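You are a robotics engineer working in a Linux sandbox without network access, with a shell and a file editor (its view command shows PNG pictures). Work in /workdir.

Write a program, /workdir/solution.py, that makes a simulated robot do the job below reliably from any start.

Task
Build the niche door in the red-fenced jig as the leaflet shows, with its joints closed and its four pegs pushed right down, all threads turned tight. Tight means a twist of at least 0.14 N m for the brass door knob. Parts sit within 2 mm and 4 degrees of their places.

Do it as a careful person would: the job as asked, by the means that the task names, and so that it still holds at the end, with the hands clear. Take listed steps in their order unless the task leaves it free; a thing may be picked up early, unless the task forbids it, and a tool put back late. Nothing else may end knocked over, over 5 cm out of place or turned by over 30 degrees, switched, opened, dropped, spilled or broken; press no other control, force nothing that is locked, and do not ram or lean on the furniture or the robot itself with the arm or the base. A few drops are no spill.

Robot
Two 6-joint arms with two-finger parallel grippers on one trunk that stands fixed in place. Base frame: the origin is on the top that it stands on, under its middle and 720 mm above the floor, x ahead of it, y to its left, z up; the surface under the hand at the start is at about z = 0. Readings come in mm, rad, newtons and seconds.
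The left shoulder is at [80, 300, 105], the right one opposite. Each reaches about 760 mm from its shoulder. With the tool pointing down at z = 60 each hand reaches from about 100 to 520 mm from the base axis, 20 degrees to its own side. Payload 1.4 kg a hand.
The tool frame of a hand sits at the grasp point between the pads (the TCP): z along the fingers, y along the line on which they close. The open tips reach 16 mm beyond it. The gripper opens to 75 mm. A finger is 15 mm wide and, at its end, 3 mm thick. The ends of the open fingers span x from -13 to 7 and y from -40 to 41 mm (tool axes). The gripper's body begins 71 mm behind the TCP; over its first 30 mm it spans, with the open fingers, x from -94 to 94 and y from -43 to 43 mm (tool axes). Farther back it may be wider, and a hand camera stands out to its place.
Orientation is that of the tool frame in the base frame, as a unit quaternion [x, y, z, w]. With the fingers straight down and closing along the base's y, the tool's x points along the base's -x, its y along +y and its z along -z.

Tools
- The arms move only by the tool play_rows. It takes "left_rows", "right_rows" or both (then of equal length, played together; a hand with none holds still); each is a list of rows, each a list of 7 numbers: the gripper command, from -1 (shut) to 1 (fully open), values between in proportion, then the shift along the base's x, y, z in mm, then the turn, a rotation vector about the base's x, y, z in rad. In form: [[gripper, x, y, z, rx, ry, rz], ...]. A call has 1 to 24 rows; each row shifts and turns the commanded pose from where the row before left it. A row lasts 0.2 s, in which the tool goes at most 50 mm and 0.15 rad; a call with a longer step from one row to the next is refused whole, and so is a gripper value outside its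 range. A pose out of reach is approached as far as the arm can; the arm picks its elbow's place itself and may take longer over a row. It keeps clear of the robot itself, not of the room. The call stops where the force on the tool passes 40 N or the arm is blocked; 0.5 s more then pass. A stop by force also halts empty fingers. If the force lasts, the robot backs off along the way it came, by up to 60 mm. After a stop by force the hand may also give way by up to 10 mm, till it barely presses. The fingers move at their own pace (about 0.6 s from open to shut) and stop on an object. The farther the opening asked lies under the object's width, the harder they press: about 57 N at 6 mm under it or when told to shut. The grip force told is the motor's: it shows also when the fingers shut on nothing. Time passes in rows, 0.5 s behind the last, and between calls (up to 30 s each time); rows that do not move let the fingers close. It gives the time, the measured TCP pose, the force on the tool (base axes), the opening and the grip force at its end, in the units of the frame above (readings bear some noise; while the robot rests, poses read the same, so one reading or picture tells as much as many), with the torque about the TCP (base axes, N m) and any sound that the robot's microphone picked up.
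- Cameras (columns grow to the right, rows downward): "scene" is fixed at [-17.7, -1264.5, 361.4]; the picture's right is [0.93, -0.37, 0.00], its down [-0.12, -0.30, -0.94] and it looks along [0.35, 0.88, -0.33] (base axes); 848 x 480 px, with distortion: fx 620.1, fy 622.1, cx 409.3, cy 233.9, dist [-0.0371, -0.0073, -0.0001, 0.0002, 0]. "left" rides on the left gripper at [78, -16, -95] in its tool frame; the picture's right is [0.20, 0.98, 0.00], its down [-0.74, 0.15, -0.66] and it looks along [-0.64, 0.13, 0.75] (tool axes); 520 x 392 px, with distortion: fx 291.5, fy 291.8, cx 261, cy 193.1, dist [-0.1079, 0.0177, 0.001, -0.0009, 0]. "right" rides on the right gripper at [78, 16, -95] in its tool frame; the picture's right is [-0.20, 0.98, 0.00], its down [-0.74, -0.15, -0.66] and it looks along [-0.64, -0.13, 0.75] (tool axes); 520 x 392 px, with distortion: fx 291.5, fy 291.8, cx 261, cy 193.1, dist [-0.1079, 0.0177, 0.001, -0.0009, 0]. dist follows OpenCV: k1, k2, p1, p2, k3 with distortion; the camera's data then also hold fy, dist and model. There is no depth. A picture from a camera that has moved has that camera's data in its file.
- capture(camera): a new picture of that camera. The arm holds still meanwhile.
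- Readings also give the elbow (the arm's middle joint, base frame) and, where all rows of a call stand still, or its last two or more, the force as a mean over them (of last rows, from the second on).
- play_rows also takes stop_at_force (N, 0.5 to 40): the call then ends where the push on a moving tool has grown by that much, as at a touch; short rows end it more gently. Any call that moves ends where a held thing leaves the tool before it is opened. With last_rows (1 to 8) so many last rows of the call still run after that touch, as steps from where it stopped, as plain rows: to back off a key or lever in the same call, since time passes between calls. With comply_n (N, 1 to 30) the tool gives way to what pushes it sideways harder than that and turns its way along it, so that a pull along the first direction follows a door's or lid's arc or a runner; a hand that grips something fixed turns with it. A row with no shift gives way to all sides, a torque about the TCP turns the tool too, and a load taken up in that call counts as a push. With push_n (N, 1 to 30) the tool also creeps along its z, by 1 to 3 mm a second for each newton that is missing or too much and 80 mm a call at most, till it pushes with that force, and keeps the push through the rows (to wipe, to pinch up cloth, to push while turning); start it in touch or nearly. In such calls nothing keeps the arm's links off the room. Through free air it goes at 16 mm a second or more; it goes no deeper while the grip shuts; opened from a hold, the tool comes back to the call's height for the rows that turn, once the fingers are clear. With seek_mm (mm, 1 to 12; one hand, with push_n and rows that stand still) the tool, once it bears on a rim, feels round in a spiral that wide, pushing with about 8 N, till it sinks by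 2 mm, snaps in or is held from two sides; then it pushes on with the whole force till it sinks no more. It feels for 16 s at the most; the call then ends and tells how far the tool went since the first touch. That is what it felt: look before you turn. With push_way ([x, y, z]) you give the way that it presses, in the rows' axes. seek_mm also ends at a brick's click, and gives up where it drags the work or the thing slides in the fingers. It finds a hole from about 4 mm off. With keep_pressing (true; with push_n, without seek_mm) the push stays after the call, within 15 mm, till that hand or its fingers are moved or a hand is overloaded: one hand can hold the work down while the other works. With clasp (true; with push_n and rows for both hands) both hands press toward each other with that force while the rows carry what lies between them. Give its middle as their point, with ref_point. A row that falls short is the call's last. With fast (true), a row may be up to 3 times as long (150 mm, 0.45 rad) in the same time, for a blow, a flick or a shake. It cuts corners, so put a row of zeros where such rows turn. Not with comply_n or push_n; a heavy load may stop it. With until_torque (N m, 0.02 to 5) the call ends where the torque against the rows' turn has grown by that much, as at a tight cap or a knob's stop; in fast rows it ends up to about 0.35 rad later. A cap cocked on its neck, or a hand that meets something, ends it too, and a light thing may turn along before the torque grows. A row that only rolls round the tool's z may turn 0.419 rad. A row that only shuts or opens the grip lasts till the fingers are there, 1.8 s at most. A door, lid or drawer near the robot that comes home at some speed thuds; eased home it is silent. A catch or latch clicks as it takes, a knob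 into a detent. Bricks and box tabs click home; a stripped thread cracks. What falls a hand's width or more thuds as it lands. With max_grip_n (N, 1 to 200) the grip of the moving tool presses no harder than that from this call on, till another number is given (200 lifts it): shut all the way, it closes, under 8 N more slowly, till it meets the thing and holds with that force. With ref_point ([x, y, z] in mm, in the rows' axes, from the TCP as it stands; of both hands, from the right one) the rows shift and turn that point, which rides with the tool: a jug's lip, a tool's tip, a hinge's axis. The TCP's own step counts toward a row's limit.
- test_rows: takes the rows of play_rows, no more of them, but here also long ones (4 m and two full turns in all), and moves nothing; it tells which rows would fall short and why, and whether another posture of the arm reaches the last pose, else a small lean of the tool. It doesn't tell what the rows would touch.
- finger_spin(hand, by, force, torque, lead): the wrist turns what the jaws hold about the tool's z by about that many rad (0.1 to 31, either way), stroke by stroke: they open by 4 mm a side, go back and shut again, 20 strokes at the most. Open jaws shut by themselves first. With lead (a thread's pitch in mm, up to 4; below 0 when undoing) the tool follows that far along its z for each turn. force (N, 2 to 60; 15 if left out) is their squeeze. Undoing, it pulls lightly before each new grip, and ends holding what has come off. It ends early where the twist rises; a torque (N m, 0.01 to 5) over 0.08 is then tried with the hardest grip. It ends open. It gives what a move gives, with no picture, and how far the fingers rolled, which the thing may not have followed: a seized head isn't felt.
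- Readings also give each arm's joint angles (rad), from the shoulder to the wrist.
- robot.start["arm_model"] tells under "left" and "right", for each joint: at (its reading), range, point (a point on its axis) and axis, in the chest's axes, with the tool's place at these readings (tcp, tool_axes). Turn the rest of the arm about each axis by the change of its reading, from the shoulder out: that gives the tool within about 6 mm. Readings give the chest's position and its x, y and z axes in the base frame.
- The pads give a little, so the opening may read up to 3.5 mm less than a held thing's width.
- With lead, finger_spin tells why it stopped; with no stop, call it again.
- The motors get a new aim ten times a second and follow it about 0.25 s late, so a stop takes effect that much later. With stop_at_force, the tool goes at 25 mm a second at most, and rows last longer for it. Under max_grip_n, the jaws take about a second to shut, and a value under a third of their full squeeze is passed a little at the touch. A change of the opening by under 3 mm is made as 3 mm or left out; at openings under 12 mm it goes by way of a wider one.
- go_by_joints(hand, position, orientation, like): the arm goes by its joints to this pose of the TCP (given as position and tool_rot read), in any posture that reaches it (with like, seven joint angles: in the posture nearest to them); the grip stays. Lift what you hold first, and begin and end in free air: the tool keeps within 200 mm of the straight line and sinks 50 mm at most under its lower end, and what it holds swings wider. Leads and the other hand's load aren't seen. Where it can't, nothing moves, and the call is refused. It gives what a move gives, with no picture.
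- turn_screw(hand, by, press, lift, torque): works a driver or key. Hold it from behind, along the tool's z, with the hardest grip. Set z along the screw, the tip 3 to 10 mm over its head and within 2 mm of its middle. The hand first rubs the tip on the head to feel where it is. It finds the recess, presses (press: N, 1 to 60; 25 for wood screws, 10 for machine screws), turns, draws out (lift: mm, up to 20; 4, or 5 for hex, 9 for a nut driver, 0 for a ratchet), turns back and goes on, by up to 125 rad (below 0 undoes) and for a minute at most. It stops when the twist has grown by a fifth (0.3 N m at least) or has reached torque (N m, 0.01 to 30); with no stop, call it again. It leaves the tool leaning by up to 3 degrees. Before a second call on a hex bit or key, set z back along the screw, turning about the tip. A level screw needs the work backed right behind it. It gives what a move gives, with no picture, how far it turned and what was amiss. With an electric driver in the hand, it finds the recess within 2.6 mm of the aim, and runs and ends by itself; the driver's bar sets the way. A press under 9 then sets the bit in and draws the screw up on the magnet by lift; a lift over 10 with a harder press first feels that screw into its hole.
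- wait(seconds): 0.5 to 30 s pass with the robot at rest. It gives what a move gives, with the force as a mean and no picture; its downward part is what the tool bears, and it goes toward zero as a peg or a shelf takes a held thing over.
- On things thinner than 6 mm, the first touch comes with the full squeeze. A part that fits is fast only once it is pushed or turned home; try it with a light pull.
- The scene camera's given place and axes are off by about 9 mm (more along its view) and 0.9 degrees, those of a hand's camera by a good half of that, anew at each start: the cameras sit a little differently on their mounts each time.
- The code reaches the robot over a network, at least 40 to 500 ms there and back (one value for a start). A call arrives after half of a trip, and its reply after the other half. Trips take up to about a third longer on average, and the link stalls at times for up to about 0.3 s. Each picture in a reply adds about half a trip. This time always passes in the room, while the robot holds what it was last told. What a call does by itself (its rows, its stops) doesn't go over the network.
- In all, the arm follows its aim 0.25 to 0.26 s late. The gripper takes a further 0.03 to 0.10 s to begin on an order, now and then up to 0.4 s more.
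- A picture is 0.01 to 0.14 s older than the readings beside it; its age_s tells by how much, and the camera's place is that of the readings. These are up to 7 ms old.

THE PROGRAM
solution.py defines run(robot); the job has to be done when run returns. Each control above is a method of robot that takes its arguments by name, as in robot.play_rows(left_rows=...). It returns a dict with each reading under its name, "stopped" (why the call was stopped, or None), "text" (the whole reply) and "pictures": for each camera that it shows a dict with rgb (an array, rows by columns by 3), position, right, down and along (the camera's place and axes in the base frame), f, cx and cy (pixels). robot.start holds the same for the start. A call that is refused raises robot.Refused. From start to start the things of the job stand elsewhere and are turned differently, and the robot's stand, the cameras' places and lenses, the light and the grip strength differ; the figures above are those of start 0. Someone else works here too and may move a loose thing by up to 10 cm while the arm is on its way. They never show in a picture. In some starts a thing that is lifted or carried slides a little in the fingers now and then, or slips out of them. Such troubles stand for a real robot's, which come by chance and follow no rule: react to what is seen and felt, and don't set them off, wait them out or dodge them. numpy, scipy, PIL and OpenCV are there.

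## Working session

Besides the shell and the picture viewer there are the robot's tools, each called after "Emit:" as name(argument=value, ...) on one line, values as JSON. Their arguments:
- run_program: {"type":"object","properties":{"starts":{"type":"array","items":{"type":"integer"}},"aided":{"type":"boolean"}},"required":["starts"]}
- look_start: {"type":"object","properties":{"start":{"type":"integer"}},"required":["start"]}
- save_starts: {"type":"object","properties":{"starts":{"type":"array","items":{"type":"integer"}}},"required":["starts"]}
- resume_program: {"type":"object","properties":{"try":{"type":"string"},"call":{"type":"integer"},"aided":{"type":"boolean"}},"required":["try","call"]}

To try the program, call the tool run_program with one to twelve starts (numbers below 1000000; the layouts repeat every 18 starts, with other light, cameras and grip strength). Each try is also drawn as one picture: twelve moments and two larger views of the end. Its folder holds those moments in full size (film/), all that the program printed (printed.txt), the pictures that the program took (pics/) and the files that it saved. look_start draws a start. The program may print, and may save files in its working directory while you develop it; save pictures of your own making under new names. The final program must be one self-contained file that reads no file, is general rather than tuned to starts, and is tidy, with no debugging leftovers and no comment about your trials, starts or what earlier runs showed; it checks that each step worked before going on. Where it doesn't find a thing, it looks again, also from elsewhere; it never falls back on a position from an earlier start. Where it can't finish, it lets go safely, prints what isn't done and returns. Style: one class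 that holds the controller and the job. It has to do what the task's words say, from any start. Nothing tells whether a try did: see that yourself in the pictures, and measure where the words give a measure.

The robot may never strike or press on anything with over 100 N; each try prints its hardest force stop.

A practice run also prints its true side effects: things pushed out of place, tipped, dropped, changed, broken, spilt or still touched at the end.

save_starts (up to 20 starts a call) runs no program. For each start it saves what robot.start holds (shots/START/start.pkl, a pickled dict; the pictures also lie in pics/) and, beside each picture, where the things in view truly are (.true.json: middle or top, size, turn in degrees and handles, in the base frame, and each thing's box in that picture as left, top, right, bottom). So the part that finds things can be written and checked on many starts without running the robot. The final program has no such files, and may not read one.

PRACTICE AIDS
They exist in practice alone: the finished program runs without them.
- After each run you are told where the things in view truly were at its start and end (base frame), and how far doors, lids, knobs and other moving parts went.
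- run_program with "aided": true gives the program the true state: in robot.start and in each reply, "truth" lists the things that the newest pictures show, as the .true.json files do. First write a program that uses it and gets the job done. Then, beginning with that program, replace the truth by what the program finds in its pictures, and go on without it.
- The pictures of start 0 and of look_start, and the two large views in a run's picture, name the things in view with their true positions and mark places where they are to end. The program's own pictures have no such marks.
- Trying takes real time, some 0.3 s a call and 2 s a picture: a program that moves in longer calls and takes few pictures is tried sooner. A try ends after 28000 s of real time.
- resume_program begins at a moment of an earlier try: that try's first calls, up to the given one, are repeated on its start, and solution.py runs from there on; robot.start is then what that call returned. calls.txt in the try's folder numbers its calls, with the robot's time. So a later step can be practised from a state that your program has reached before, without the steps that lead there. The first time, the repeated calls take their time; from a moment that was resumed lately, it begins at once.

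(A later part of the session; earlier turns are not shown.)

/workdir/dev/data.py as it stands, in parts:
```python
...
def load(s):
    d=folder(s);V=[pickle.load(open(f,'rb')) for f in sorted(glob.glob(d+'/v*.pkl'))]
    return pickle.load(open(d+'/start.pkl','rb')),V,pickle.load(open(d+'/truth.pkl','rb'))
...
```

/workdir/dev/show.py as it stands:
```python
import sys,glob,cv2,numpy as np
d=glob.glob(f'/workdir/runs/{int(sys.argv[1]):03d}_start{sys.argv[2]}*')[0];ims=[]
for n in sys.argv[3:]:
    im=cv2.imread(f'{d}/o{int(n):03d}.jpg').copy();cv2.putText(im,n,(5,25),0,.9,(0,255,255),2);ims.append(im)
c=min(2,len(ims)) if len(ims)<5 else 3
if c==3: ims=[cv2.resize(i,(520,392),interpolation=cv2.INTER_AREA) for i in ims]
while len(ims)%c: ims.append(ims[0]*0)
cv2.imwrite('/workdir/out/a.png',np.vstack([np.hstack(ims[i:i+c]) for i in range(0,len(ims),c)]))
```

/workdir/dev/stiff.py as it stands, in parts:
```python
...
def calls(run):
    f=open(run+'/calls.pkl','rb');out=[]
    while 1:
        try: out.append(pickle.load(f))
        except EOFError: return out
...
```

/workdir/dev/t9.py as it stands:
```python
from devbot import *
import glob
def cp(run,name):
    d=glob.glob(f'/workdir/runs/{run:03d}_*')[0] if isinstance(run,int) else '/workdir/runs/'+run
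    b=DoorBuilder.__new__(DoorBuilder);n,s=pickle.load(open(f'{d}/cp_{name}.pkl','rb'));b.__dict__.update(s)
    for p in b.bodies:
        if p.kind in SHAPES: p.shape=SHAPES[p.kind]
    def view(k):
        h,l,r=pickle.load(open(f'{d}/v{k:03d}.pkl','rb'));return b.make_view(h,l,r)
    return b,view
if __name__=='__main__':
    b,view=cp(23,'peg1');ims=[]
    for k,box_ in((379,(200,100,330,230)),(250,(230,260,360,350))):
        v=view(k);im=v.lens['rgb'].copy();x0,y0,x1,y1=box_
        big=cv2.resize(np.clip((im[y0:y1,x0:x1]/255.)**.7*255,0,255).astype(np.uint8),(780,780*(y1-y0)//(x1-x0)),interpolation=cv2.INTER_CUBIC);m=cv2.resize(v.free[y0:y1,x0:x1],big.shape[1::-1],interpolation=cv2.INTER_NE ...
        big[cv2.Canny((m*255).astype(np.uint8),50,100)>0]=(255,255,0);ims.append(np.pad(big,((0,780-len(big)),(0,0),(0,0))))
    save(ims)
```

View /workdir/runs/025_start2/film.png

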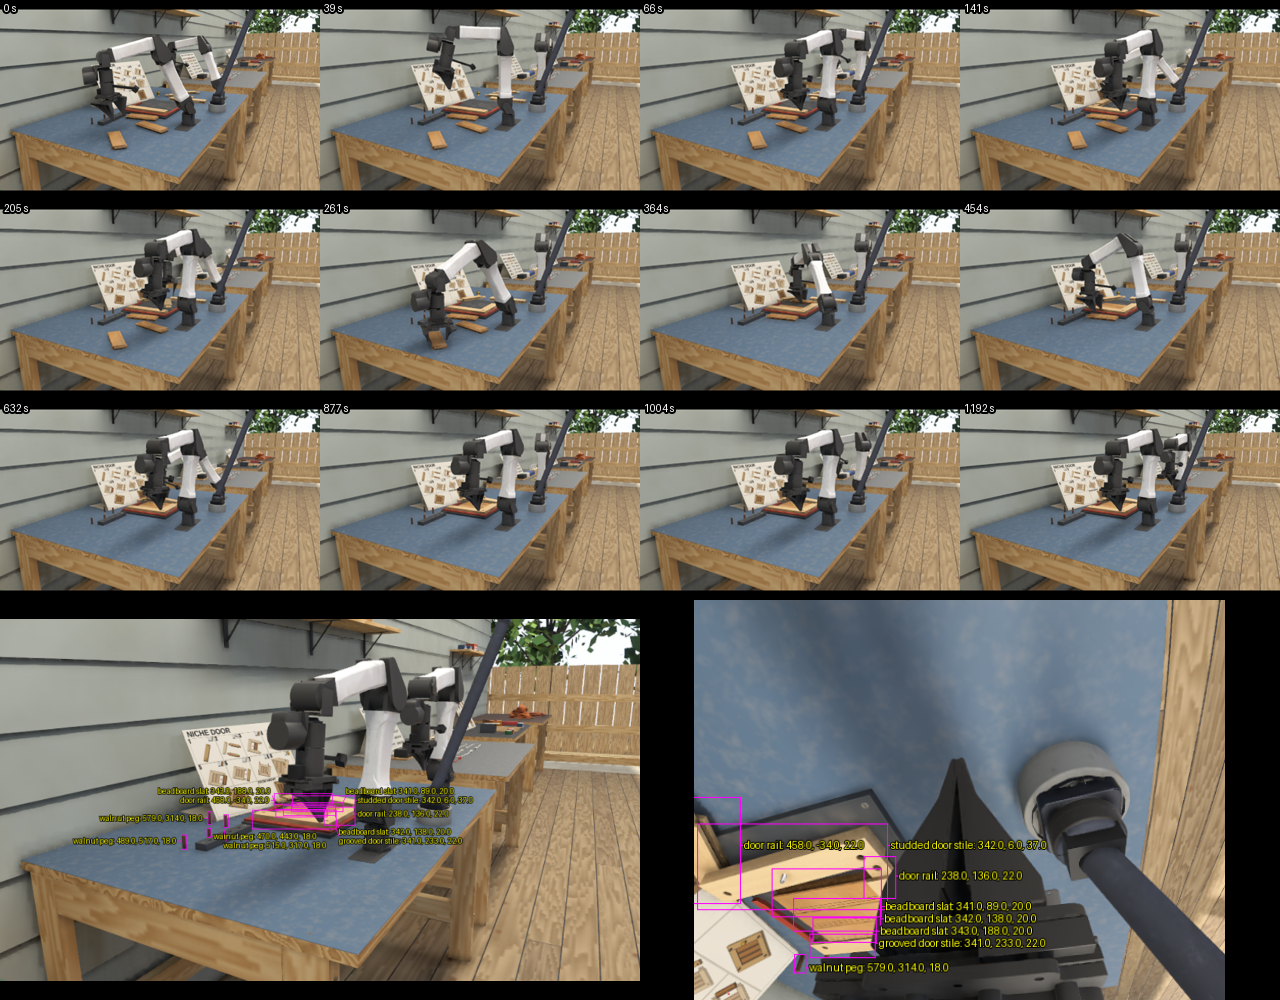

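```bash
cd /workdir/runs/025_start2; grep -n "checkpoint\|left at\|pushed to\|^rail\|^slat\|^peg\|Trying\|plan \|^hold\|search\|found" log.txt | cut -c1-200
```

```text
137:checkpoint rail1 call 47
138:plan rail [ 350.23 -366.02   31.18] right cost 5.1 goal 0 rest None take [-61.16   0.    25.31   0.   -35.     0.  ] 0.2 s
151:hold rail True [-0.7 -0.1 -2.1 -0.  -1.5 -0.4]
187:left at [ 0.9  2.3 -0.1 -0.1  0.   0.4]
188:rail [ 0.9  2.3 -0.1 -0.1  0.   0.4]
189:checkpoint rail2 call 82
190:plan rail [ 348.78 -224.54    6.45] right cost 6.6 goal None rest [305.    38.98  12.   -60.  ] take [-0.   0.  24.5  0.  -0.   0. ] 0.1 s
208:hold rail True [-0.2 -0.3  0.4 -0.2 -0.2  0.1]
217:plan rail [305.41  39.86 -60.2 ] right cost 1.9 goal 0 rest None take [  3.08  -0.    25.74   0.   -20.   180.  ] 0.0 s
232:hold rail True [-0.9 -0.2 -1.3  0.1  0.1  0.2]
261:left at [ 1.4  1.2  0.1 -0.1  0.   0.7]
262:rail [ 1.4  1.2  0.1 -0.1  0.   0.7]
263:checkpoint slat1 call 131
264:plan slat [232.16 636.06 137.37] left cost 0.7 goal 0 rest None take [-0.   0.  18.8  0.  -0.   0. ] 0.0 s
282:hold slat True [ 0.7  0.3  1.1  1.4 -0.2 -0.1]
335:left at [  1.4 -20.8  -0.   -0.1   0.    0.5]
355:pushed to [ 0.3  0.5 -0.  -0.  -0.  -0.1]
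356:slat [ 0.3  0.5 -0.  -0.  -0.  -0.1]
357:checkpoint slat2 call 188
358:plan slat [185.48 437.68 -14.34] left cost 0.7 goal 0 rest None take [-0.   0.  18.8  0.  -0.   0. ] 0.0 s
376:hold slat True [ 1.2  0.1 -0.8  1.5 -0.1 -0.1]
432:left at [  1.1 -21.    0.1  -0.1   0.    0.2]
452:pushed to [ 0.2  0.8 -0.  -0.   0.  -0.1]
453:slat [ 0.2  0.8 -0.  -0.   0.  -0.1]
454:checkpoint slat3 call 243
455:plan slat [ 307.72  329.02 -170.84] left cost 6.2 goal None rest [305.   398.98   0.   120.  ] take [-22.44  -0.    19.67   0.   -10.   180.  ] 0.1 s
460:search slat [308. 329.  -0.]
487:found [307. 330.  -0.  -0.  -0.   9.]
488:plan slat [306.81 329.93   9.27] left cost 1.6 goal 0 rest None take [24.   0.  18.8  0.  -0.   0. ] 0.0 s
504:hold slat True [ 1.1  0.1 -0.2  1.1  0.1 -0.5]
548:left at [ -0.9 -19.4   0.3  -0.2   0.    0.1]
569:pushed to [ 0.1  1.5  0.  -0.   0.   0.1]
570:slat [ 0.1  1.5  0.  -0.   0.   0.1]
571:checkpoint studdedstile call 300
572:plan studded stile [ 242.16 -137.      4.71] right cost 1.4 goal 0 rest None take [ -1.56   0.    20.67   0.   -10.     0.  ] 0.0 s
591:hold studded stile True [ 0.6 -0.1  0.3 -0.  -0.9 -0.1]
718:search studded stile [341.  13.  12.]
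1296:Trying again: a studded stile is lost.
```

```bash
cd /workdir/runs/025_start2; grep "look" log.txt | sed -n 22,75p | cut -c1-260 | awk '{printf "%s ", $1; for(i=3;i<=NF;i++) if ($i ~ /rail/) printf "%s%s%s ", $i,$(i+1),$(i+2); print ""}' | tr '\n' ' '; grep -n "weak" log.txt | sed -n 1,40p | cut -c1-120 | tail -25
```

```text
#47  #18  #16  #37  #33  #22  #4  #20  #6  #31 [('rail',363,0.77)]  #33 ('rail',340,0.95)]  #41 ('rail',173,0.84)]  #10  #8  #18  #35  #14 ('rail',197,0.83)]  #12 ('rail',166,0.6)]  #33 ('rail',340,0.96), ('rail',186,0.98)]  #35 ('rail',244,0.79),  #31 ('rail',363,0.77), ('rail',152,0.95)]  #39 ('rail',23,0.87), ('rail',116,0.9)]  #6  #8  #37  #20  #18  #6  #10  #41 ('rail',173,0.83), ('rail',76,0.87)]  #39 ('rail',23,0.87), ('rail',116,0.9)]  #31 ('rail',363,0.77), ('rail',152,0.95)]  #35 ('rail',244,0.78),  #20  #18  #6  #10  #20  #8  #10  #16 ('rail',178,0.7), ('rail',305,0.96),  #20  #8  #16 ('rail',178,0.65), ('rail',305,0.96),  #18  #49 ('rail',209,0.86), ('rail',207,0.96),  #52 ('rail',199,0.88), ('rail',157,0.96),  #58 [('rail',149,0.73)]  #63 ('rail',107,0.62),  #80  #82 ('rail',258,0.55),  #84 ('rail',182,0.99)]  #88 ('rail',145,0.99)]  #96 ('rail',100,0.94)]  79:      weak [('slat', 224, 0.12)]
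81:      weak [('studded stile', 243, 0.48)]
82:      weak [('studded stile', 244, 0.48)]
83:      weak [('slat', 173, 0.33)]
84:      weak [('slat', 381, 0.34)]
88:      weak [('slat', 153, 0.22)]
90:      weak [('studded stile', 351, 0.26)]
91:      weak [('studded stile', 302, 0.26)]
92:      weak [('rail', 137, 0.32)]
93:      weak [('rail', 135, 0.31)]
96:      weak [('slat', 81, 0.49)]
98:      weak [('peg', 38, 0.15)]
99:      weak [('peg', 35, 0.4)]
100:      weak [('peg', 35, 0.28)]
101:      weak [('peg', 41, 0.12)]
102:      weak [('peg', 21, 0.1)]
108:      weak [('slat', 153, 0.21), ('peg', 35, 0.4)]
112:      weak [('peg', 33, 0.33)]
113:      weak [('peg', 33, 0.36)]
114:      weak [('peg', 33, 0.36)]
119:      weak [('peg', 33, 0.36)]
120:      weak [('peg', 37, 0.3)]
121:      weak [('peg', 33, 0.33)]
125:      weak [('slat', 120, 0.12)]
127:      weak [('peg', 32, 0.28)]
```

```bash
cd /workdir; python dev/show.py 25 2 63 82 96 104 116 131 2>&1 | tail -1; sed -n 160,262p runs/025_start2/log.txt | grep -v "^#[0-9]* t" | cut -c1-230
```

```text
AttributeError: 'NoneType' object has no attribute 'copy'
  lean [ -3.5 -43.    0. ] [ 0  0 -2] 0.0 [ -4.3 -43.8   0.9  -0.2   0.2  -0.2]
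  lean [ -2.5 -28.3   0. ] [ 0.   1.5 -2. ] 0.0 [ -2.9 -24.1   0.1   0.9  -0.2   0.5]
  lean [  0.  -24.1   0. ] [ 3.  0. -2.] -2.0 [  2.8 -25.   -0.2   0.7  -0.6  -1. ]
  lean [  0.  -20.1   0. ] [ 1.5  3.  -2. ] -1.0 [  1.6 -11.4   0.4   1.7  -0.6   0.1]
  lean [0. 0. 0.] [ 1.   1.5 -2. ] 0.0 [ 1.5  2.9  0.5  1.1 -0.6  0.4]
  lean [0 0 0] [ 2.  6. -2.] 0.0 [ 0.8  4.7  0.8  1.2 -0.6  0.6]
  lean [0.8 4.7 0. ] [0 0 0] 0.0 [ 0.6  3.6  0.6  0.3 -0.1  0.2]
  lean [7.  5.9 1. ] [2. 0. 0.] 0.0 [10.3  7.7  6.6  0.7 -0.7 -0. ]
  lean [1.  5.9 1. ] [0 0 0] 0.0 [ 4.9  8.   5.   0.8 -0.6  0.3]
      weak [('jig', 181, 0.15), ('grooved stile', 352, 0.11), ('leaflet', 30, 0.07), ('rail', 188, 0.27), ('slat', 39, 0.0), ('slat', 40, 0.07), ('slat', 165, 0.24), ('peg', 33, 0.33), ('peg', 15, 0.2), ('peg', 35, 0.26)]
      weak [('rail', 188, 0.27), ('slat', 165, 0.23), ('peg', 33, 0.28), ('peg', 35, 0.17)]
#80 look r dtool [0. 0. 0. 0. 0. 0.] NOFIT
#82 look r dtool [-1.77 -0.99 -2.06 -0.02 -0.06  0.04] [('jig', 202, 0.75), ('groo', 313, 0.67), ('leaf', 22, 1.0), ('rail', 258, 0.55), ('slat', 35, 0.89), ('slat', 168, 0.87), ('peg', 26, 0.73), ('peg', 23, 0.7)]
left at [ 0.9  2.3 -0.1 -0.1  0.   0.4]
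rail [ 0.9  2.3 -0.1 -0.1  0.   0.4]
checkpoint rail2 call 82
plan rail [ 348.78 -224.54    6.45] right cost 6.6 goal None rest [305.    38.98  12.   -60.  ] take [-0.   0.  24.5  0.  -0.   0. ] 0.1 s
      weak [('jig', 39, 0.21)]
#84 look r dtool [-0.79  0.79 -0.52  0.02 -0.01  0.17] [('stud', 128, 0.96), ('rail', 182, 0.99)]
      weak [('jig', 36, 0.22)]
#88 look r dtool [ 0.45 -0.27  0.18  0.09 -0.05 -0.09] [('stud', 109, 0.95), ('rail', 145, 0.99)]
      weak [('leaflet', 13, 0.08), ('rail', 115, 0.02)]
#96 look r dtool [ 0.94 -1.69  0.57 -0.17  0.06  0.19] [('jig', 83, 0.64), ('stud', 205, 0.96), ('rail', 100, 0.94)]
hold rail True [-0.2 -0.3  0.4 -0.2 -0.2  0.1]
      weak [('rail', 149, 0.01)]
#103 look r dtool [ 0.33 -0.21  0.48  0.   -0.02  0.07] [('jig', 88, 0.8), ('stud', 249, 0.96), ('rail', 146, 0.99)]
plan rail [305.41  39.86 -60.2 ] right cost 1.9 goal 0 rest None take [  3.08  -0.    25.74   0.   -20.   180.  ] 0.0 s
      weak [('rail', 256, 0.03)]
#106 look r dtool [ 0.56 -0.37  0.62 -0.06 -0.03 -0.17] [('jig', 241, 0.82), ('groo', 291, 0.86), ('rail', 133, 1.0), ('slat', 30, 0.93), ('slat', 50, 0.58), ('slat', 218, 0.86), ('peg', 17, 0.82), ('peg', 25, 0.78), ('peg', 51, 0
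      weak [('rail', 220, 0.02)]
#109 look r dtool [-0.54 -0.14  0.43  0.06  0.01  0.2 ] [('jig', 174, 0.97), ('groo', 257, 0.74), ('rail', 160, 0.98), ('slat', 19, 0.89), ('slat', 148, 0.82), ('peg', 13, 0.77), ('peg', 19, 0.89), ('peg', 46, 0.96)]
      weak [('rail', 181, 0.03)]
#114 look r dtool [ 1.79 -0.81 -0.15 -0.15 -0.16 -0.11] [('jig', 43, 0.86), ('groo', 164, 0.96), ('leaf', 24, 1.0), ('rail', 90, 0.94), ('slat', 57, 0.98), ('slat', 39, 0.92), ('slat', 81, 0.64), ('peg', 33, 0.88), ('peg', 35, 0.8
hold rail True [-0.9 -0.2 -1.3  0.1  0.1  0.2]
      weak [('rail', 165, 0.07)]
#117 look r dtool [0.1  0.06 0.75 0.09 0.01 0.15] [('jig', 37, 0.95), ('groo', 183, 0.87), ('leaf', 21, 1.0), ('rail', 109, 0.94), ('slat', 49, 0.94), ('slat', 49, 0.82), ('slat', 91, 0.62), ('peg', 31, 0.78), ('peg', 35, 0.89)]
  lean [  3.5 -43.    0. ] [ 0  0 -2] 0.0 [  2.1 -43.8  -0.3  -0.1  -0.1   0. ]
  lean [  2.5 -27.8   0. ] [ 0.   1.5 -2. ] 0.0 [  0.7 -25.1  -0.9   0.6   0.1   0.1]
  lean [  0.  -25.1   0. ] [-3.  0. -2.] 2.0 [ -0.4 -25.4  -1.2   0.1   0.3   0.8]
  lean [  0.  -21.1   0. ] [-1.5  3.  -2. ] 1.0 [ -0.9 -12.5  -0.8   1.5  -0.    1.2]
  lean [0. 0. 0.] [-1.   1.5 -2. ] 0.0 [-0.8 -0.  -1.3 -0.1 -0.   0.6]
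  lean [0 0 0] [-2.  6. -2.] 0.0 [-2.   2.  -0.5  0.2  0.3  0.5]
  lean [-2.  2. -0.] [0 0 0] 0.0 [-0.5  0.9 -1.2 -0.3 -0.6  0.3]
  lean [-7.   0.7  1. ] [-2.  0.  0.] 0.0 [ 3.7  0.1 -0.1 -0.  -1.5 -0.6]
  lean [-1.   0.7  1. ] [0 0 0] 0.0 [ 4.9  0.3  0.1 -0.1 -1.4 -0.7]
      weak [('rail', 118, 0.07)]
#131 look r dtool [ 1.19 -0.35  0.77  0.04 -0.21 -0.1 ] [('jig', 91, 0.98), ('groo', 296, 0.94), ('leaf', 13, 1.0), ('rail', 90, 1.0), ('slat', 178, 0.72), ('slat', 90, 0.59), ('slat', 128, 0.6), ('peg', 41, 0.98), ('peg', 35, 0.9
left at [ 1.4  1.2  0.1 -0.1  0.   0.7]
rail [ 1.4  1.2  0.1 -0.1  0.   0.7]
```

```bash
cd /workdir; python dev/show.py 25 2 63 80 82 96 106 131; grep "^#\(7[3-9]\|8[0-9]\|9[0-6]\) t" runs/025_start2/log.txt | cut -c1-200
```

```text
#73 t152.6 r n3 g-1.00 d[-2.68 11.34 -4.15 -1.78  1.08  0.32]  -> [450.8  71.2  31.4] F[1.9 1.1 1.4] w44.9 
#74 t154.2 r n5 g-1.00 d[ 4.71 25.5  12.    5.17 -2.83  2.11]  -> [450.2  73.   31.7] F[-0.7 -3.8  2.4] w44.9 
#75 t155.9 r n5 g-1.00 d[ -7.03 -25.33  -6.89  -5.72   3.57  -2.47]  -> [449.9  71.7  31.8] F[ 1.3  2.  -0.2] w44.9 
#76 t157.0 r n1 g0.52 d[0. 0. 0. 0. 0. 0.]  -> [452.2  74.   34. ] F[0.2 0.4 0.1] w56.6 
#77 t158.5 r n4 g0.52 d[19.47  0.6   4.47  0.57 -2.76 -0.52]  -> [459.5  75.9  37.7] F[-2.  -1.2 -1.3] w56.9 
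#78 t159.9 r n4 g0.52 d[-19.27   0.47  -3.45  -0.57   2.74   0.52]  -> [454.2  76.1  36.1] F[-0.4 -1.  -0.4] w56.6 
#79 t161.4 r n4 g0.52 d[-6.93 -6.32 28.94 -1.93  2.29  0.  ]  -> [444.8  67.   57.1] F[-2.4 -0.3  0.3] w56.6 
#81 t165.5 r n6 g0.52 d[-41.96 -35.16 -41.55 -10.54  12.68   0.  ]  -> [417.6  45.1  46.2] F[3.  0.5 6.6] w56.6 
#83 t173.4 r n18 g0.73 d[ -70.31 -278.45   16.36  -33.21    5.93  -77.78]  -> [ 332.5 -243.2   39.6] F[2.  0.5 0.1] w64.7 
#85 t175.2 r n3 g0.73 d[13.7   7.39 16.61 -3.04 -4.25  3.04]  -> [ 345.5 -236.    54. ] F[-1.2  0.2  0. ] w64.7 
#86 t176.1 r n1 g0.73 d[ 0.34  0.4   1.49 -0.01 -0.22  0.1 ]  -> [ 346.7 -235.8   55.8] F[0.9 0.1 0.1] w64.7 
#87 t177.4 r n3 g0.73 d[ -0.79   0.44 -25.86  -0.03   0.03   0.01]  -> [ 345.3 -235.2   33.2] F[1.2 0.  0.1] w64.7 
#89 t178.6 r n1 g0.73 d[ 0.19  0.32 -7.47 -0.14  0.55  0.26]  -> [ 344.3 -235.7   24.9] F[-1.3 -0.6 -0.4] w64.7 
#90 t179.5 r n1 g0.73 d[ 0.91  0.6   0.61  0.03 -0.29 -0.06]  -> [ 345.8 -235.9   24.4] F[-1.8 -0.2 -0.7] w64.7 
#91 t180.4 r n1 g0.73 d[-0.21  0.76  0.99  0.03 -0.29  0.03]  -> [ 346.3 -234.9   24.7] F[ 0.4  0.1 -0.4] w64.7 
#92 t181.3 r n1 g0.73 d[-0.58  0.    0.78  0.01  0.06  0.02]  -> [ 345.7 -234.2   24.9] F[0.9 0.  1.1] w64.7 
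#93 t182.9 r n1 g-1.00 d[0. 0. 0. 0. 0. 0.] {'max_grip_n': 200} -> [ 345.9 -234.3   25.3] F[ 0.  -0.6 -0.2] w44.1 
#94 t183.9 r n2 g-1.00 d[ 0.05 -0.08 19.99  0.    0.   -0.  ]  -> [ 345.5 -235.3   42.4] F[-0.6  0.2 -2. ] w44.1 
#95 t188.8 r n21 g-1.00 d[-31.84 258.78   5.36  -2.94  -9.27 -66.13]  -> [314.8  22.4  51.4] F[ 0.8  0.6 -0.1] w44.1 
```

View /workdir/out/a.png

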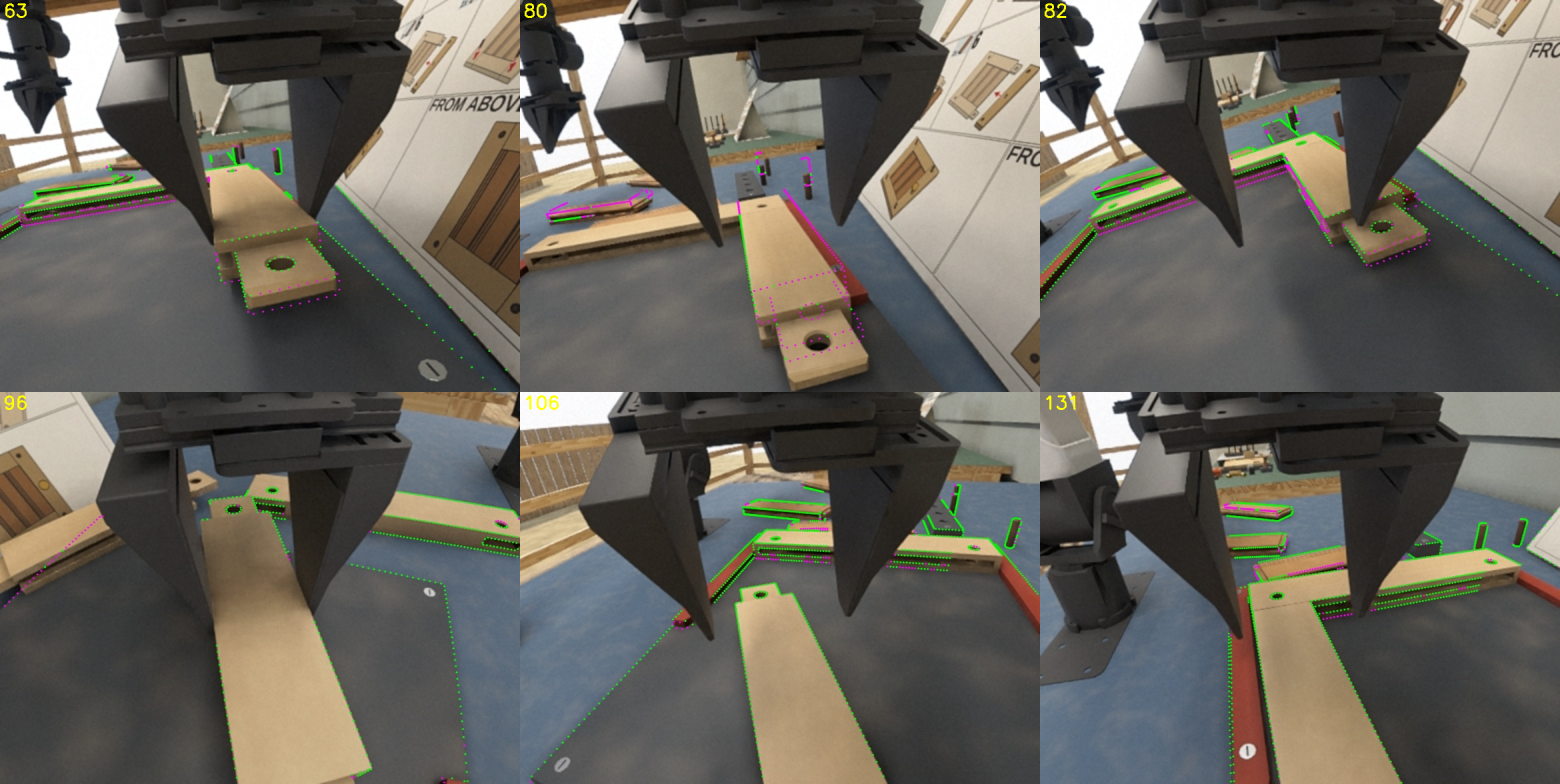

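```bash
cd /workdir/runs/025_start2; python - <<'EOF'
import pickle,sys,numpy as np
sys.path.insert(0,'/workdir/dev')
from t9 import *
b,view=cp('025_start2','rail2');a=b.arms['right'];print(a.limits.T,a.at,a.zero,a.signs,a.links,a.error[:6])
f=open('calls.pkl','rb')
while 1:
    try: n,name,k,r=pickle.load(f)
    except EOFError: break
    if 50<=n<=83: print(n,np.array(r['right_joint angles'])[JOINTS],[l[:150] for l in r['text'].split('\n') if 'reach' in l or 'longer' in l])
EOF
cd /workdir/runs; for s in 1 2 3 4; do python - <<EOF
import pickle
f=open('025_start$s/calls.pkl','rb');o=[]
while 1:
    try: n,name,k,r=pickle.load(f)
    except EOFError: break
    if 'out of reach' in r['text']: o.append(n)
print($s,o)
EOF
done
```

```text
[[-2.58 -1.54  0.54 -1.54  0.03 -2.06]
 [ 3.02  2.06  3.05  1.54  3.11  2.06]] [0.01 0.46 1.26 1.45 1.58 0.01] [ 0.01  0.46  1.02  1.69 -0.01 -0.01] [ 1.  1.  1.  1. -1. -1.] [264.09 252.16  73.95] [ 0.   -0.   -0.   -0.07 -0.06 -0.01]
50 [-0.56 -0.19  2.32  0.78  1.1  -1.01] []
51 [-0.56 -0.14  2.39  0.66  1.09 -1.02] []
53 [-0.56 -0.13  2.4   0.64  1.09 -1.01] []
54 [-0.56 -0.13  2.4   0.64  1.09 -1.01] []
55 [-0.56 -0.16  2.35  0.73  1.09 -1.01] []
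56 [ 0.46  0.82  0.54  1.52  1.13 -0.9 ] []
57 [ 0.61  0.74  1.1   0.95  1.13 -0.86] []
59 [ 0.62  0.8   1.08  0.98  1.16 -0.85] []
60 [ 0.62  0.8   1.08  0.97  1.16 -0.84] []
61 [ 0.63  0.79  1.09  0.96  1.16 -0.84] []
62 [ 0.63  0.79  1.08  0.97  1.16 -0.84] []
64 [ 0.63  0.78  1.11  0.94  1.16 -0.85] []
65 [ 0.63  0.78  1.11  0.94  1.16 -0.84] []
66 [ 0.63  0.78  1.1   0.95  1.16 -0.84] []
67 [ 0.63  0.79  1.1   0.94  1.16 -0.84] []
68 [ 0.63  0.79  1.11  0.94  1.16 -0.84] []
69 [ 0.63  0.79  1.11  0.94  1.16 -0.84] []
70 [ 0.65  0.83  1.05  0.94  1.15 -0.82] []
71 [ 0.65  0.84  1.03  0.93  1.17 -0.8 ] []
72 [ 0.67  0.87  0.99  0.93  1.15 -0.8 ] []
73 [ 0.69  0.93  0.87  0.99  1.17 -0.78] []
74 [ 0.69  0.93  0.87  0.99  1.17 -0.78] []
75 [ 0.7   0.95  0.82  1.02  1.18 -0.78] []
76 [ 0.7   0.95  0.81  1.02  1.18 -0.78] []
77 [ 0.69  1.    0.71  1.07  1.18 -0.78] []
78 [ 0.7   0.97  0.77  1.04  1.18 -0.78] []
79 [ 0.69  1.05  0.52  1.29  1.17 -0.77] []
81 [ 0.69  1.07  0.52  1.43  1.17 -0.78] []
83 [0.18 0.37 1.77 1.15 1.56 0.13] []
1 [815, 817, 819, 821, 823, 825]
2 []
3 []
4 [812, 821]
```

```bash
cd /workdir/runs/025_start3; awk '/checkpoint slat1/,/checkpoint slat2/' log.txt | grep -v "^#[0-9]* t" | grep -v "weak\|look" | cut -c1-150 | head -75
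```

```text
checkpoint slat1 call 108
plan slat [241.33  62.67  -5.83] right cost 0.7 goal 0 rest None take [-0.   0.  18.8  0.  -0.   0. ] 0.0 s
hold slat True [-2.2 -0.   1.5  1.9 -0.2 -0.1]
  lean [   0.  -166.2    0. ] [ 0  0 -2] 0.0 [   0.3 -166.2    0.    -0.2   -0.     0. ]
  lean [   0.  -163.2    0. ] [-1.  0. -2.] 3.0 [  -1.  -165.1    0.    -0.1   -0.2    2.5]
  lean [   0.  -161.1    0. ] [-1.4  1.5 -2. ] 3.0 [  -1.2 -160.9    0.1    0.4   -0.     3.1]
  lean [   0.  -156.9    0. ] [-1.4  1.5 -2. ] 3.0 [  -1.1 -156.5    0.1    0.5   -0.1    3.3]
  lean [   0.  -152.5    0. ] [-1.4  1.5 -2. ] 3.0 [  -1.4 -154.8    0.     0.1    0.     2.6]
  lean [   0.  -150.8    0. ] [-1.4  1.5 -2. ] 3.0 [  -1.5 -154.3   -0.1   -0.3    0.     2.5]
  lean [   0.  -150.3    0. ] [-1.4  2.5 -2. ] 3.0 [  -1.6 -153.6    0.1   -0.5    0.2    2.3]
  lean [   0.  -149.6    0. ] [ 2.   1.5 -2. ] 1.0 [  -0.2 -152.    -0.3   -0.6   -0.3    0.9]
  lean [   0. -148.    0.] [ 2.   1.5 -2. ] 1.0 [  -0.3 -151.6   -0.4   -0.6   -0.2    0.9]
  lean [   0.  -147.6    0. ] [ 2.   2.5 -2. ] 1.0 [  -0.1 -151.4   -0.4   -0.8   -0.3    1. ]
  lean [   0.  -163.2    0. ] [ 1.  0. -2.] -3.0 [   3.9 -162.5   -0.7    0.2   -0.9   -2.6]
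  lean [   0.  -158.5    0. ] [ 1.4  1.5 -2. ] -3.0 [   5.4 -156.2   -0.4    0.5   -1.4   -2.6]
  lean [   0.  -152.2    0. ] [ 1.4  1.5 -2. ] -3.0 [   5.6 -154.8   -0.1   -0.2   -1.6   -2.2]
  lean [   0.  -150.8    0. ] [ 1.4  2.5 -2. ] -3.0 [   5.2 -153.9   -0.    -0.7   -1.6   -2. ]
  lean [   0.  -149.9    0. ] [-2.   1.5 -2. ] -1.0 [   3.7 -153.1   -0.4   -0.9   -1.5   -0.8]
  lean [   0.  -149.1    0. ] [-2.   2.5 -2. ] -1.0 [   3.9 -152.4   -0.5   -0.8   -1.5   -0.6]
  lean [   0.  -163.2    0. ] [-1.  0. -2.] 3.0 [  -1.7 -161.    -0.6   -0.    -0.2    2.7]
  lean [   0. -157.    0.] [-1.8  1.5 -2. ] 3.0 [  -2.  -156.1   -0.4    0.3   -0.3    3. ]
  lean [   0.  -152.1    0. ] [-1.8  1.5 -2. ] 3.0 [  -2.4 -154.6   -0.6   -0.2   -0.     2.7]
  lean [   0.  -150.6    0. ] [-1.8  2.5 -2. ] 3.0 [  -2.6 -153.4   -0.5   -0.5   -0.     2.3]
  lean [   0.  -149.4    0. ] [ 2.5  1.5 -2. ] 1.0 [  -0.6 -152.    -1.    -0.7   -0.4    1.1]
  lean [   0. -148.    0.] [ 2.5  2.5 -2. ] 1.0 [  -0.7 -151.5   -1.    -0.8   -0.4    1.1]
  lean [   0.  -163.2    0. ] [ 1.  0. -2.] -3.0 [   3.1 -163.2   -0.9   -0.3   -1.3   -2.2]
  lean [   0.  -159.2    0. ] [ 1.8  1.5 -2. ] -3.0 [   4.9 -157.2   -0.8    0.6   -1.8   -2.8]
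  lean [   0.  -153.2    0. ] [ 1.8  1.5 -2. ] -3.0 [   5.2 -155.2   -1.1   -0.1   -1.9   -2.2]
  lean [   0.  -151.2    0. ] [ 1.8  1.5 -2. ] -3.0 [   5.3 -154.7   -1.2   -0.5   -2.    -2. ]
  lean [   0.  -150.7    0. ] [ 1.8  2.5 -2. ] -3.0 [   5.2 -153.8   -1.1   -0.6   -2.1   -1.7]
  lean [   0.  -149.8    0. ] [-2.5  1.5 -2. ] -1.0 [   3.3 -153.4   -0.8   -0.7   -1.5   -0.7]
  lean [   0.  -149.4    0. ] [-2.5  2.5 -2. ] -1.0 [   3.4 -152.3   -0.7   -0.4   -1.6   -0.5]
  lean [   0.  -163.2    0. ] [-1.  0. -2.] 3.0 [  -2.1 -162.7   -0.1    0.3   -0.3    2.7]
  lean [   0.  -158.7    0. ] [-2.1  1.5 -2. ] 3.0 [  -2.4 -159.2   -0.4    0.4   -0.3    3. ]
  lean [   0.  -155.2    0. ] [-2.1  1.5 -2. ] 3.0 [  -2.7 -156.    -0.2    0.4   -0.1    3. ]
  lean [   0. -152.    0.] [-2.1  1.5 -2. ] 3.0 [  -2.7 -154.7   -0.2    0.2   -0.2    2.5]
  lean [   0.  -150.7    0. ] [-2.1  2.5 -2. ] 3.0 [  -3.  -153.9   -0.2   -0.2   -0.     2.2]
  lean [   0.  -149.9    0. ] [ 3.   1.5 -2. ] 1.0 [  -0.9 -152.2   -0.7   -0.2   -0.6    1. ]
  lean [   0.  -148.2    0. ] [ 3.   1.5 -2. ] 1.0 [  -0.9 -152.1   -0.6   -0.2   -0.6    1. ]
  lean [   0.  -148.1    0. ] [ 3.   2.5 -2. ] 1.0 [  -0.9 -151.9   -0.6   -0.3   -0.6    1. ]
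  lean [   0.  -163.2    0. ] [ 1.  0. -2.] -3.0 [   2.7 -164.1   -1.1    0.    -1.4   -2.9]
  lean [   0.  -160.1    0. ] [ 2.1  1.5 -2. ] -3.0 [   4.6 -160.1   -0.9    0.5   -1.9   -3. ]
  lean [   0.  -156.1    0. ] [ 2.1  1.5 -2. ] -3.0 [   4.4 -156.9   -0.7    0.6   -2.    -3.1]
  lean [   0.  -152.9    0. ] [ 2.1  1.5 -2. ] -3.0 [   4.4 -155.4   -1.     0.1   -2.    -2.8]
  lean [   0.  -151.4    0. ] [ 2.1  1.5 -2. ] -3.0 [   4.4 -155.1   -1.     0.1   -2.    -2.9]
  lean [   0.  -151.1    0. ] [ 2.1  2.5 -2. ] -3.0 [   4.7 -154.5   -0.8   -0.3   -2.    -2.9]
  lean [   0.  -150.5    0. ] [-3.   1.5 -2. ] -1.0 [   1.7 -154.1   -0.6   -0.6   -1.4   -1.9]
  lean [   0.  -150.1    0. ] [-3.   2.5 -2. ] -1.0 [   1.8 -153.7   -0.5   -0.5   -1.5   -2. ]
  lean [   0.  -163.2    0. ] [-1.  0. -2.] 3.0 [  -3.5 -162.8   -0.5    0.3   -0.2    2.3]
  lean [   0.  -158.8    0. ] [-2.8  1.5 -2. ] 3.0 [  -4.4 -159.    -0.8    0.5   -0.3    3.1]
  lean [   0. -155.    0.] [-2.8  1.5 -2. ] 3.0 [  -4.3 -155.5   -0.7    0.4   -0.2    3.2]
  lean [   0.  -151.5    0. ] [-2.8  1.5 -2. ] 3.0 [  -4.6 -154.7   -1.     0.3   -0.2    3.1]
  lean [   0.  -150.7    0. ] [-2.8  2.5 -2. ] 3.0 [  -4.6 -154.2   -0.6   -0.3   -0.2    2.9]
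  lean [   0.  -150.2    0. ] [ 4.   1.5 -2. ] 1.0 [  -2.2 -152.2   -0.9   -0.1   -0.9    1.3]
  lean [   0.  -148.2    0. ] [ 4.   1.5 -2. ] 1.0 [  -2.3 -152.    -0.9   -0.1   -0.9    1.3]
  lean [   0. -148.    0.] [ 4.   2.5 -2. ] 1.0 [  -2.1 -151.7   -1.    -0.4   -0.8    1.3]
  lean [   0.  -163.2    0. ] [ 1.  0. -2.] -3.0 [   1.  -163.7   -0.9   -0.1   -1.4   -2.8]
  lean [   0.  -159.7    0. ] [ 2.8  1.5 -2. ] -3.0 [   3.  -157.7   -0.3    0.9   -1.8   -2.8]
  lean [   0.  -153.7    0. ] [ 2.8  1.5 -2. ] -3.0 [   3.2 -155.9   -0.6    0.2   -2.    -2.4]
  lean [   0.  -151.9    0. ] [ 2.8  1.5 -2. ] -3.0 [   3.3 -155.4   -0.7   -0.    -2.    -2.2]
  lean [   0.  -151.4    0. ] [ 2.8  2.5 -2. ] -3.0 [   3.4 -154.9   -0.3   -0.5   -2.2   -2.2]
  lean [   0.  -150.9    0. ] [-4.   1.5 -2. ] -1.0 [  -0.1 -154.3   -0.2   -0.5   -1.8   -0.7]
  lean [   0.  -150.3    0. ] [-4.   2.5 -2. ] -1.0 [   0.1 -153.4   -0.4   -0.4   -1.8   -0.6]
  lean [   0.1 -153.4   -0. ] [0 0 0] 0.0 [  -4.1 -155.     1.    -0.2   -0.6    0. ]
left at [  -1.9 -155.8   -0.5    0.1   -0.    -0.3]
slat [  -1.9 -155.8   -0.5    0.1   -0.    -0.3]
plan slat [ 336.83 -270.8    -1.13] right cost 0.6 goal 0 rest None take [-0.   0.  18.8  0.  -0.   0. ] 0.0 s
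  lean [   0.  -157.5    0. ] [ 0.  -1.5 -1. ] 0.0 [  -0.9 -159.8   -0.7   -0.5    0.1    0.4]
  lean [   0.  -159.7    0. ] [ 0.  -1.5 -1. ] 0.0 [  -0.7 -162.1   -1.    -0.5    0.1    0.4]
  lean [   0.  -161.9    0. ] [ 0.  -1.5 -1. ] 0.0 [  -0.5 -163.    -1.1   -0.5    0.1    0.4]
  lean [   0. -164.    0.] [ 0.  -1.5 -1. ] 0.0 [  -0.3 -165.    -0.9   -0.4    0.1    0.2]
  lean [   0.  -166.2    0. ] [ 0.  -1.5 -1. ] 0.0 [  -0.4 -167.5   -0.9   -0.5    0.2    0.1]
  lean [   0.  -166.2    0. ] [ 0  0 -2] 0.0 [  -0.3 -166.2   -1.    -0.2    0.2    0.2]
  lean [   0.  -163.2    0. ] [-1.  0. -2.] 3.0 [  -2.2 -164.4   -1.2   -0.3    0.7    2.2]
  lean [   0.  -160.4    0. ] [-1.4  1.5 -2. ] 3.0 [  -2.4 -161.4   -1.2   -0.2    0.8    2.6]
```

```bash
cd /workdir/runs/025_start3; awk '/checkpoint peg1/,/checkpoint knob/' log.txt | grep -v "^#[0-9]* t" | grep -v "weak\|look" | cut -c1-150 | head -75
```

```text
checkpoint peg1 call 487
plan peg [415.7  103.39   3.46] right cost 2.2 goal 0 rest None take [ -2.59  -2.59  39.04   0.   -24.    45.  ] 0.0 s
hold peg True [ 0.9 -0.2  1.6 -0.2 -1.4  0.1]
hover [ 0.5 -0.7 22.9 -0.1  0.1 -0. ]
  lean [ 0.   0.  14.5] [0 0 0] 0.0 [ 0.1  1.  14.2 -0.  -0.1  0.1]
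  lean [ 0.1  1.  14.2] [ 0.   0.  -2.5] 0.0 [ 0.3  1.  10.3 -0.6 -0.4  0.1]
  lean [0.3 1.  7.3] [ 0.   0.  -2.5] 0.0 [ 0.2  1.1  3.1 -0.6 -0.2  0.1]
  lean [0.2 1.1 0. ] [ 0  0 -5] 0.0 [-0.1  1.  -1.8 -0.5 -0.2  0.2]
  lean [-0.1  1.  -0. ] [  0   0 -10] 0.0 [-0.9  1.  -2.9 -0.5 -0.2  0.1]
depth [-0.9  1.  -2.9  0.   0.   0. ]
  lean [-0.9  1.  -2.9] [ 0  0 -1] 0.0 [-0.1  1.3 -1.3 -0.5 -0.7  0.1]
peg [ 1.4 -0.4 -1.2  0.   0.   0. ]
checkpoint peg2 call 520
plan peg [384.   148.93 -12.89] left cost 1.6 goal 20 rest None take [ -2.48   0.    38.95   0.   -16.     0.  ] 0.0 s
hold peg True [-0.3  0.2  0.5  0.2 -0.9 -0. ]
hover [ 0.2 -0.7 24.  -0.1 -0.  -0.2]
  lean [ 0.   0.  14.5] [0 0 0] 0.0 [ 0.7  0.2 14.1 -0.1  0.1  0.2]
  lean [ 0.7  0.2 14.1] [ 0.   0.  -2.5] 0.0 [ 1.5 -0.2  9.   0.1  0.2  0.1]
  lean [ 1.5 -0.2  0. ] [ 0  0 -5] 0.0 [ 1.  -0.2 -1.7  0.   0.2  0. ]
  lean [ 1.  -0.2 -0. ] [  0   0 -10] 0.0 [ 0.6  0.2 -2.3 -0.1 -0.1 -0. ]
depth [ 0.6  0.2 -2.3  0.   0.   0. ]
  lean [ 0.6  0.2 -2.3] [ 0  0 -1] 0.0 [ 0.1 -0.6 -1.6 -0.6  0.1  0. ]
peg [  0.4  -0.6  -1.6   0.    0.  -60. ]
checkpoint peg3 call 550
plan peg [515.84  45.81  -3.63] right cost 2.6 goal 0 rest None take [ -3.37  -3.37  38.79  -0.   -32.    45.  ] 0.0 s
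hold peg True [-1.  -0.1  0.2 -0.1 -0.3  0.1]
hover [ 0.2  0.6 23.8  0.1 -0.   0. ]
  lean [ 0.   0.  14.5] [0 0 0] 0.0 [ 1.2  0.2 15.9 -0.2 -0.   0. ]
  lean [ 1.2  0.2 15.9] [ 0.   0.  -2.5] 0.0 [ 1.6 -0.6 13.7 -0.2  0.2  0. ]
  lean [ 1.6 -0.6 13.7] [ 0.   0.  -2.5] 0.0 [ 2.3 -1.1 13.1 -0.3  0.2 -0. ]
  lean [ 0.4  0.9 13.1] [ 0.6  1.4 -2.5] 0.0 [ 2.   1.2 10.2 -0.1  0.6  0.1]
  lean [2.  1.2 7.2] [ 0.   0.  -2.5] 0.0 [ 1.9  0.7  3.8 -0.5  0.7 -0.1]
  lean [1.9 0.7 0. ] [ 0  0 -5] 0.0 [ 1.1 -0.1 -2.1 -0.4  0.6 -0.2]
  lean [ 1.1 -0.1 -0. ] [  0   0 -10] 0.0 [ 0.1  0.4 -2.9 -0.5  0.6  0.1]
depth [ 0.1  0.4 -2.9  0.   0.   0. ]
  lean [ 0.1  0.4 -2.9] [ 0  0 -1] 0.0 [ 1.4 -0.5 -1.4 -0.2 -0.  -0.1]
peg [ 2.2 -0.5 -1.3  0.   0.  -0.1]
checkpoint peg4 call 591
plan peg [470.24 175.38  -2.66] left cost 3.1 goal 19 rest None take [ -5.79   0.    38.22   0.   -40.     0.  ] 0.0 s
hold peg True [-1.1  0.1  1.1  0.1  0.2  0. ]
hover [-0.8 -0.6 23.8  0.1  0.2 -0.2]
  lean [ 0.   0.  14.5] [0 0 0] 0.0 [-0.1 -0.8 20.2 -0.2 -0.  -0.2]
  lean [-0.1 -0.8 20.2] [ 0.   0.  -2.5] 0.0 [-1.1  2.1 15.4  1.2  0.3 -0.4]
  lean [-1.1  2.1 15.4] [ 0.   0.  -2.5] 0.0 [-1.   2.8 15.6  0.5  0.1 -0.4]
  lean [ 0.4  0.9 15.6] [ 0.6  1.4 -2.5] 0.0 [ 0.8  3.7 15.1  1.   0.1 -0.1]
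  lean [-0.4 -0.9 15.6] [-0.6 -1.4 -2.5] 0.0 [-2.9 -1.3 15.3  0.4  0.4 -0.6]
  lean [ 0.   0.  15.6] [ 0.3  0.7 -2.5] 0.0 [ 1.4 -1.  13.4  0.2 -0.1 -0.1]
  lean [ 1.4 -1.  13.4] [ 0.   0.  -2.5] 0.0 [ 0.1 -2.2 13.3  0.4 -0.1 -0.2]
  lean [-0.7  0.7 13.3] [-1.1  1.1 -2.5] 0.0 [-1.5 -2.3  9.1  0.1  0.1 -0.4]
  lean [-1.5 -2.3  6.1] [ 0.   0.  -2.5] 0.0 [-1.2 -2.7  1.4  0.6 -0.  -0.3]
  lean [-1.2 -2.7  0. ] [ 0  0 -5] 0.0 [-1.7 -2.4 -2.7  0.8 -0.2 -0.4]
  lean [-1.7 -2.4 -0. ] [  0   0 -10] 0.0 [-1.1 -1.3 -3.6  0.7 -0.2 -0.2]
depth [-1.1 -1.3 -3.6  0.   0.   0. ]
  lean [-1.1 -1.3 -3.6] [ 0  0 -1] 0.0 [ 0.  -2.7 -0.9  0.1 -0.3 -0. ]
peg [  0.4  -3.3   2.4   0.    0.  -75.4]
plan peg [ 236.96 -259.72  -76.06] right cost 0.8 goal 1 rest None take [-0.  -0.  37.8  0.  -0.  90. ] 0.0 s
  lean [-2.7  0.5  0. ] [ 0  0 -5] 0.0 [-2.2 -0.3  1.6  0.1 -0.2 -0.1]
  lean [-2.2 -0.3  0. ] [  0   0 -10] 0.0 [-2.2 -0.3  1.4  0.1 -0.2 -0.2]
  lean [-2.2 -0.3  0. ] [  0   0 -16] 0.0 [-2.4 -0.1  1.3  0.1 -0.2 -0. ]
  lean [-2.4 -0.1  0. ] [  0   0 -22] 0.0 [-2.5 -0.   1.   0.1 -0.2 -0. ]
depth [-2.5 -0.   1.   0.   0.   0. ]
  lean [-2.5 -0.   1. ] [ 0  0 -1] 0.0 [-2.8 -0.2  1.9  0.1 -0.2 -0.1]
peg [-2.3  0.4  2.   0.   0.  14.5]
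plan peg [ 233.93 -257.34   13.82] right cost 0.8 goal 1 rest None take [-0.   0.  37.8  0.  -0.   0. ] 0.0 s
  lean [-2.   0.1  0. ] [ 0  0 -5] 0.0 [-1.9  0.7  0.7 -0.2  0.1 -0. ]
  lean [-1.9  0.7  0. ] [  0   0 -10] 0.0 [-2.   0.9  0.5 -0.1  0.1  0.1]
  lean [-2.   0.9  0. ] [  0   0 -16] 0.0 [-1.9  0.5  0.2 -0.2  0.1 -0. ]
  lean [-1.9  0.5  0. ] [  0   0 -22] 0.0 [-2.1  0.8 -0.1 -0.3  0.  -0. ]
depth [-2.1  0.8 -0.1  0.   0.   0. ]
  lean [-2.1  0.8 -0.1] [ 0  0 -1] 0.0 [-2.2  0.6  0.9 -0.2  0.  -0.1]
peg [-1.6  0.7  1.   0.   0.  13.9]
checkpoint knob call 674
```

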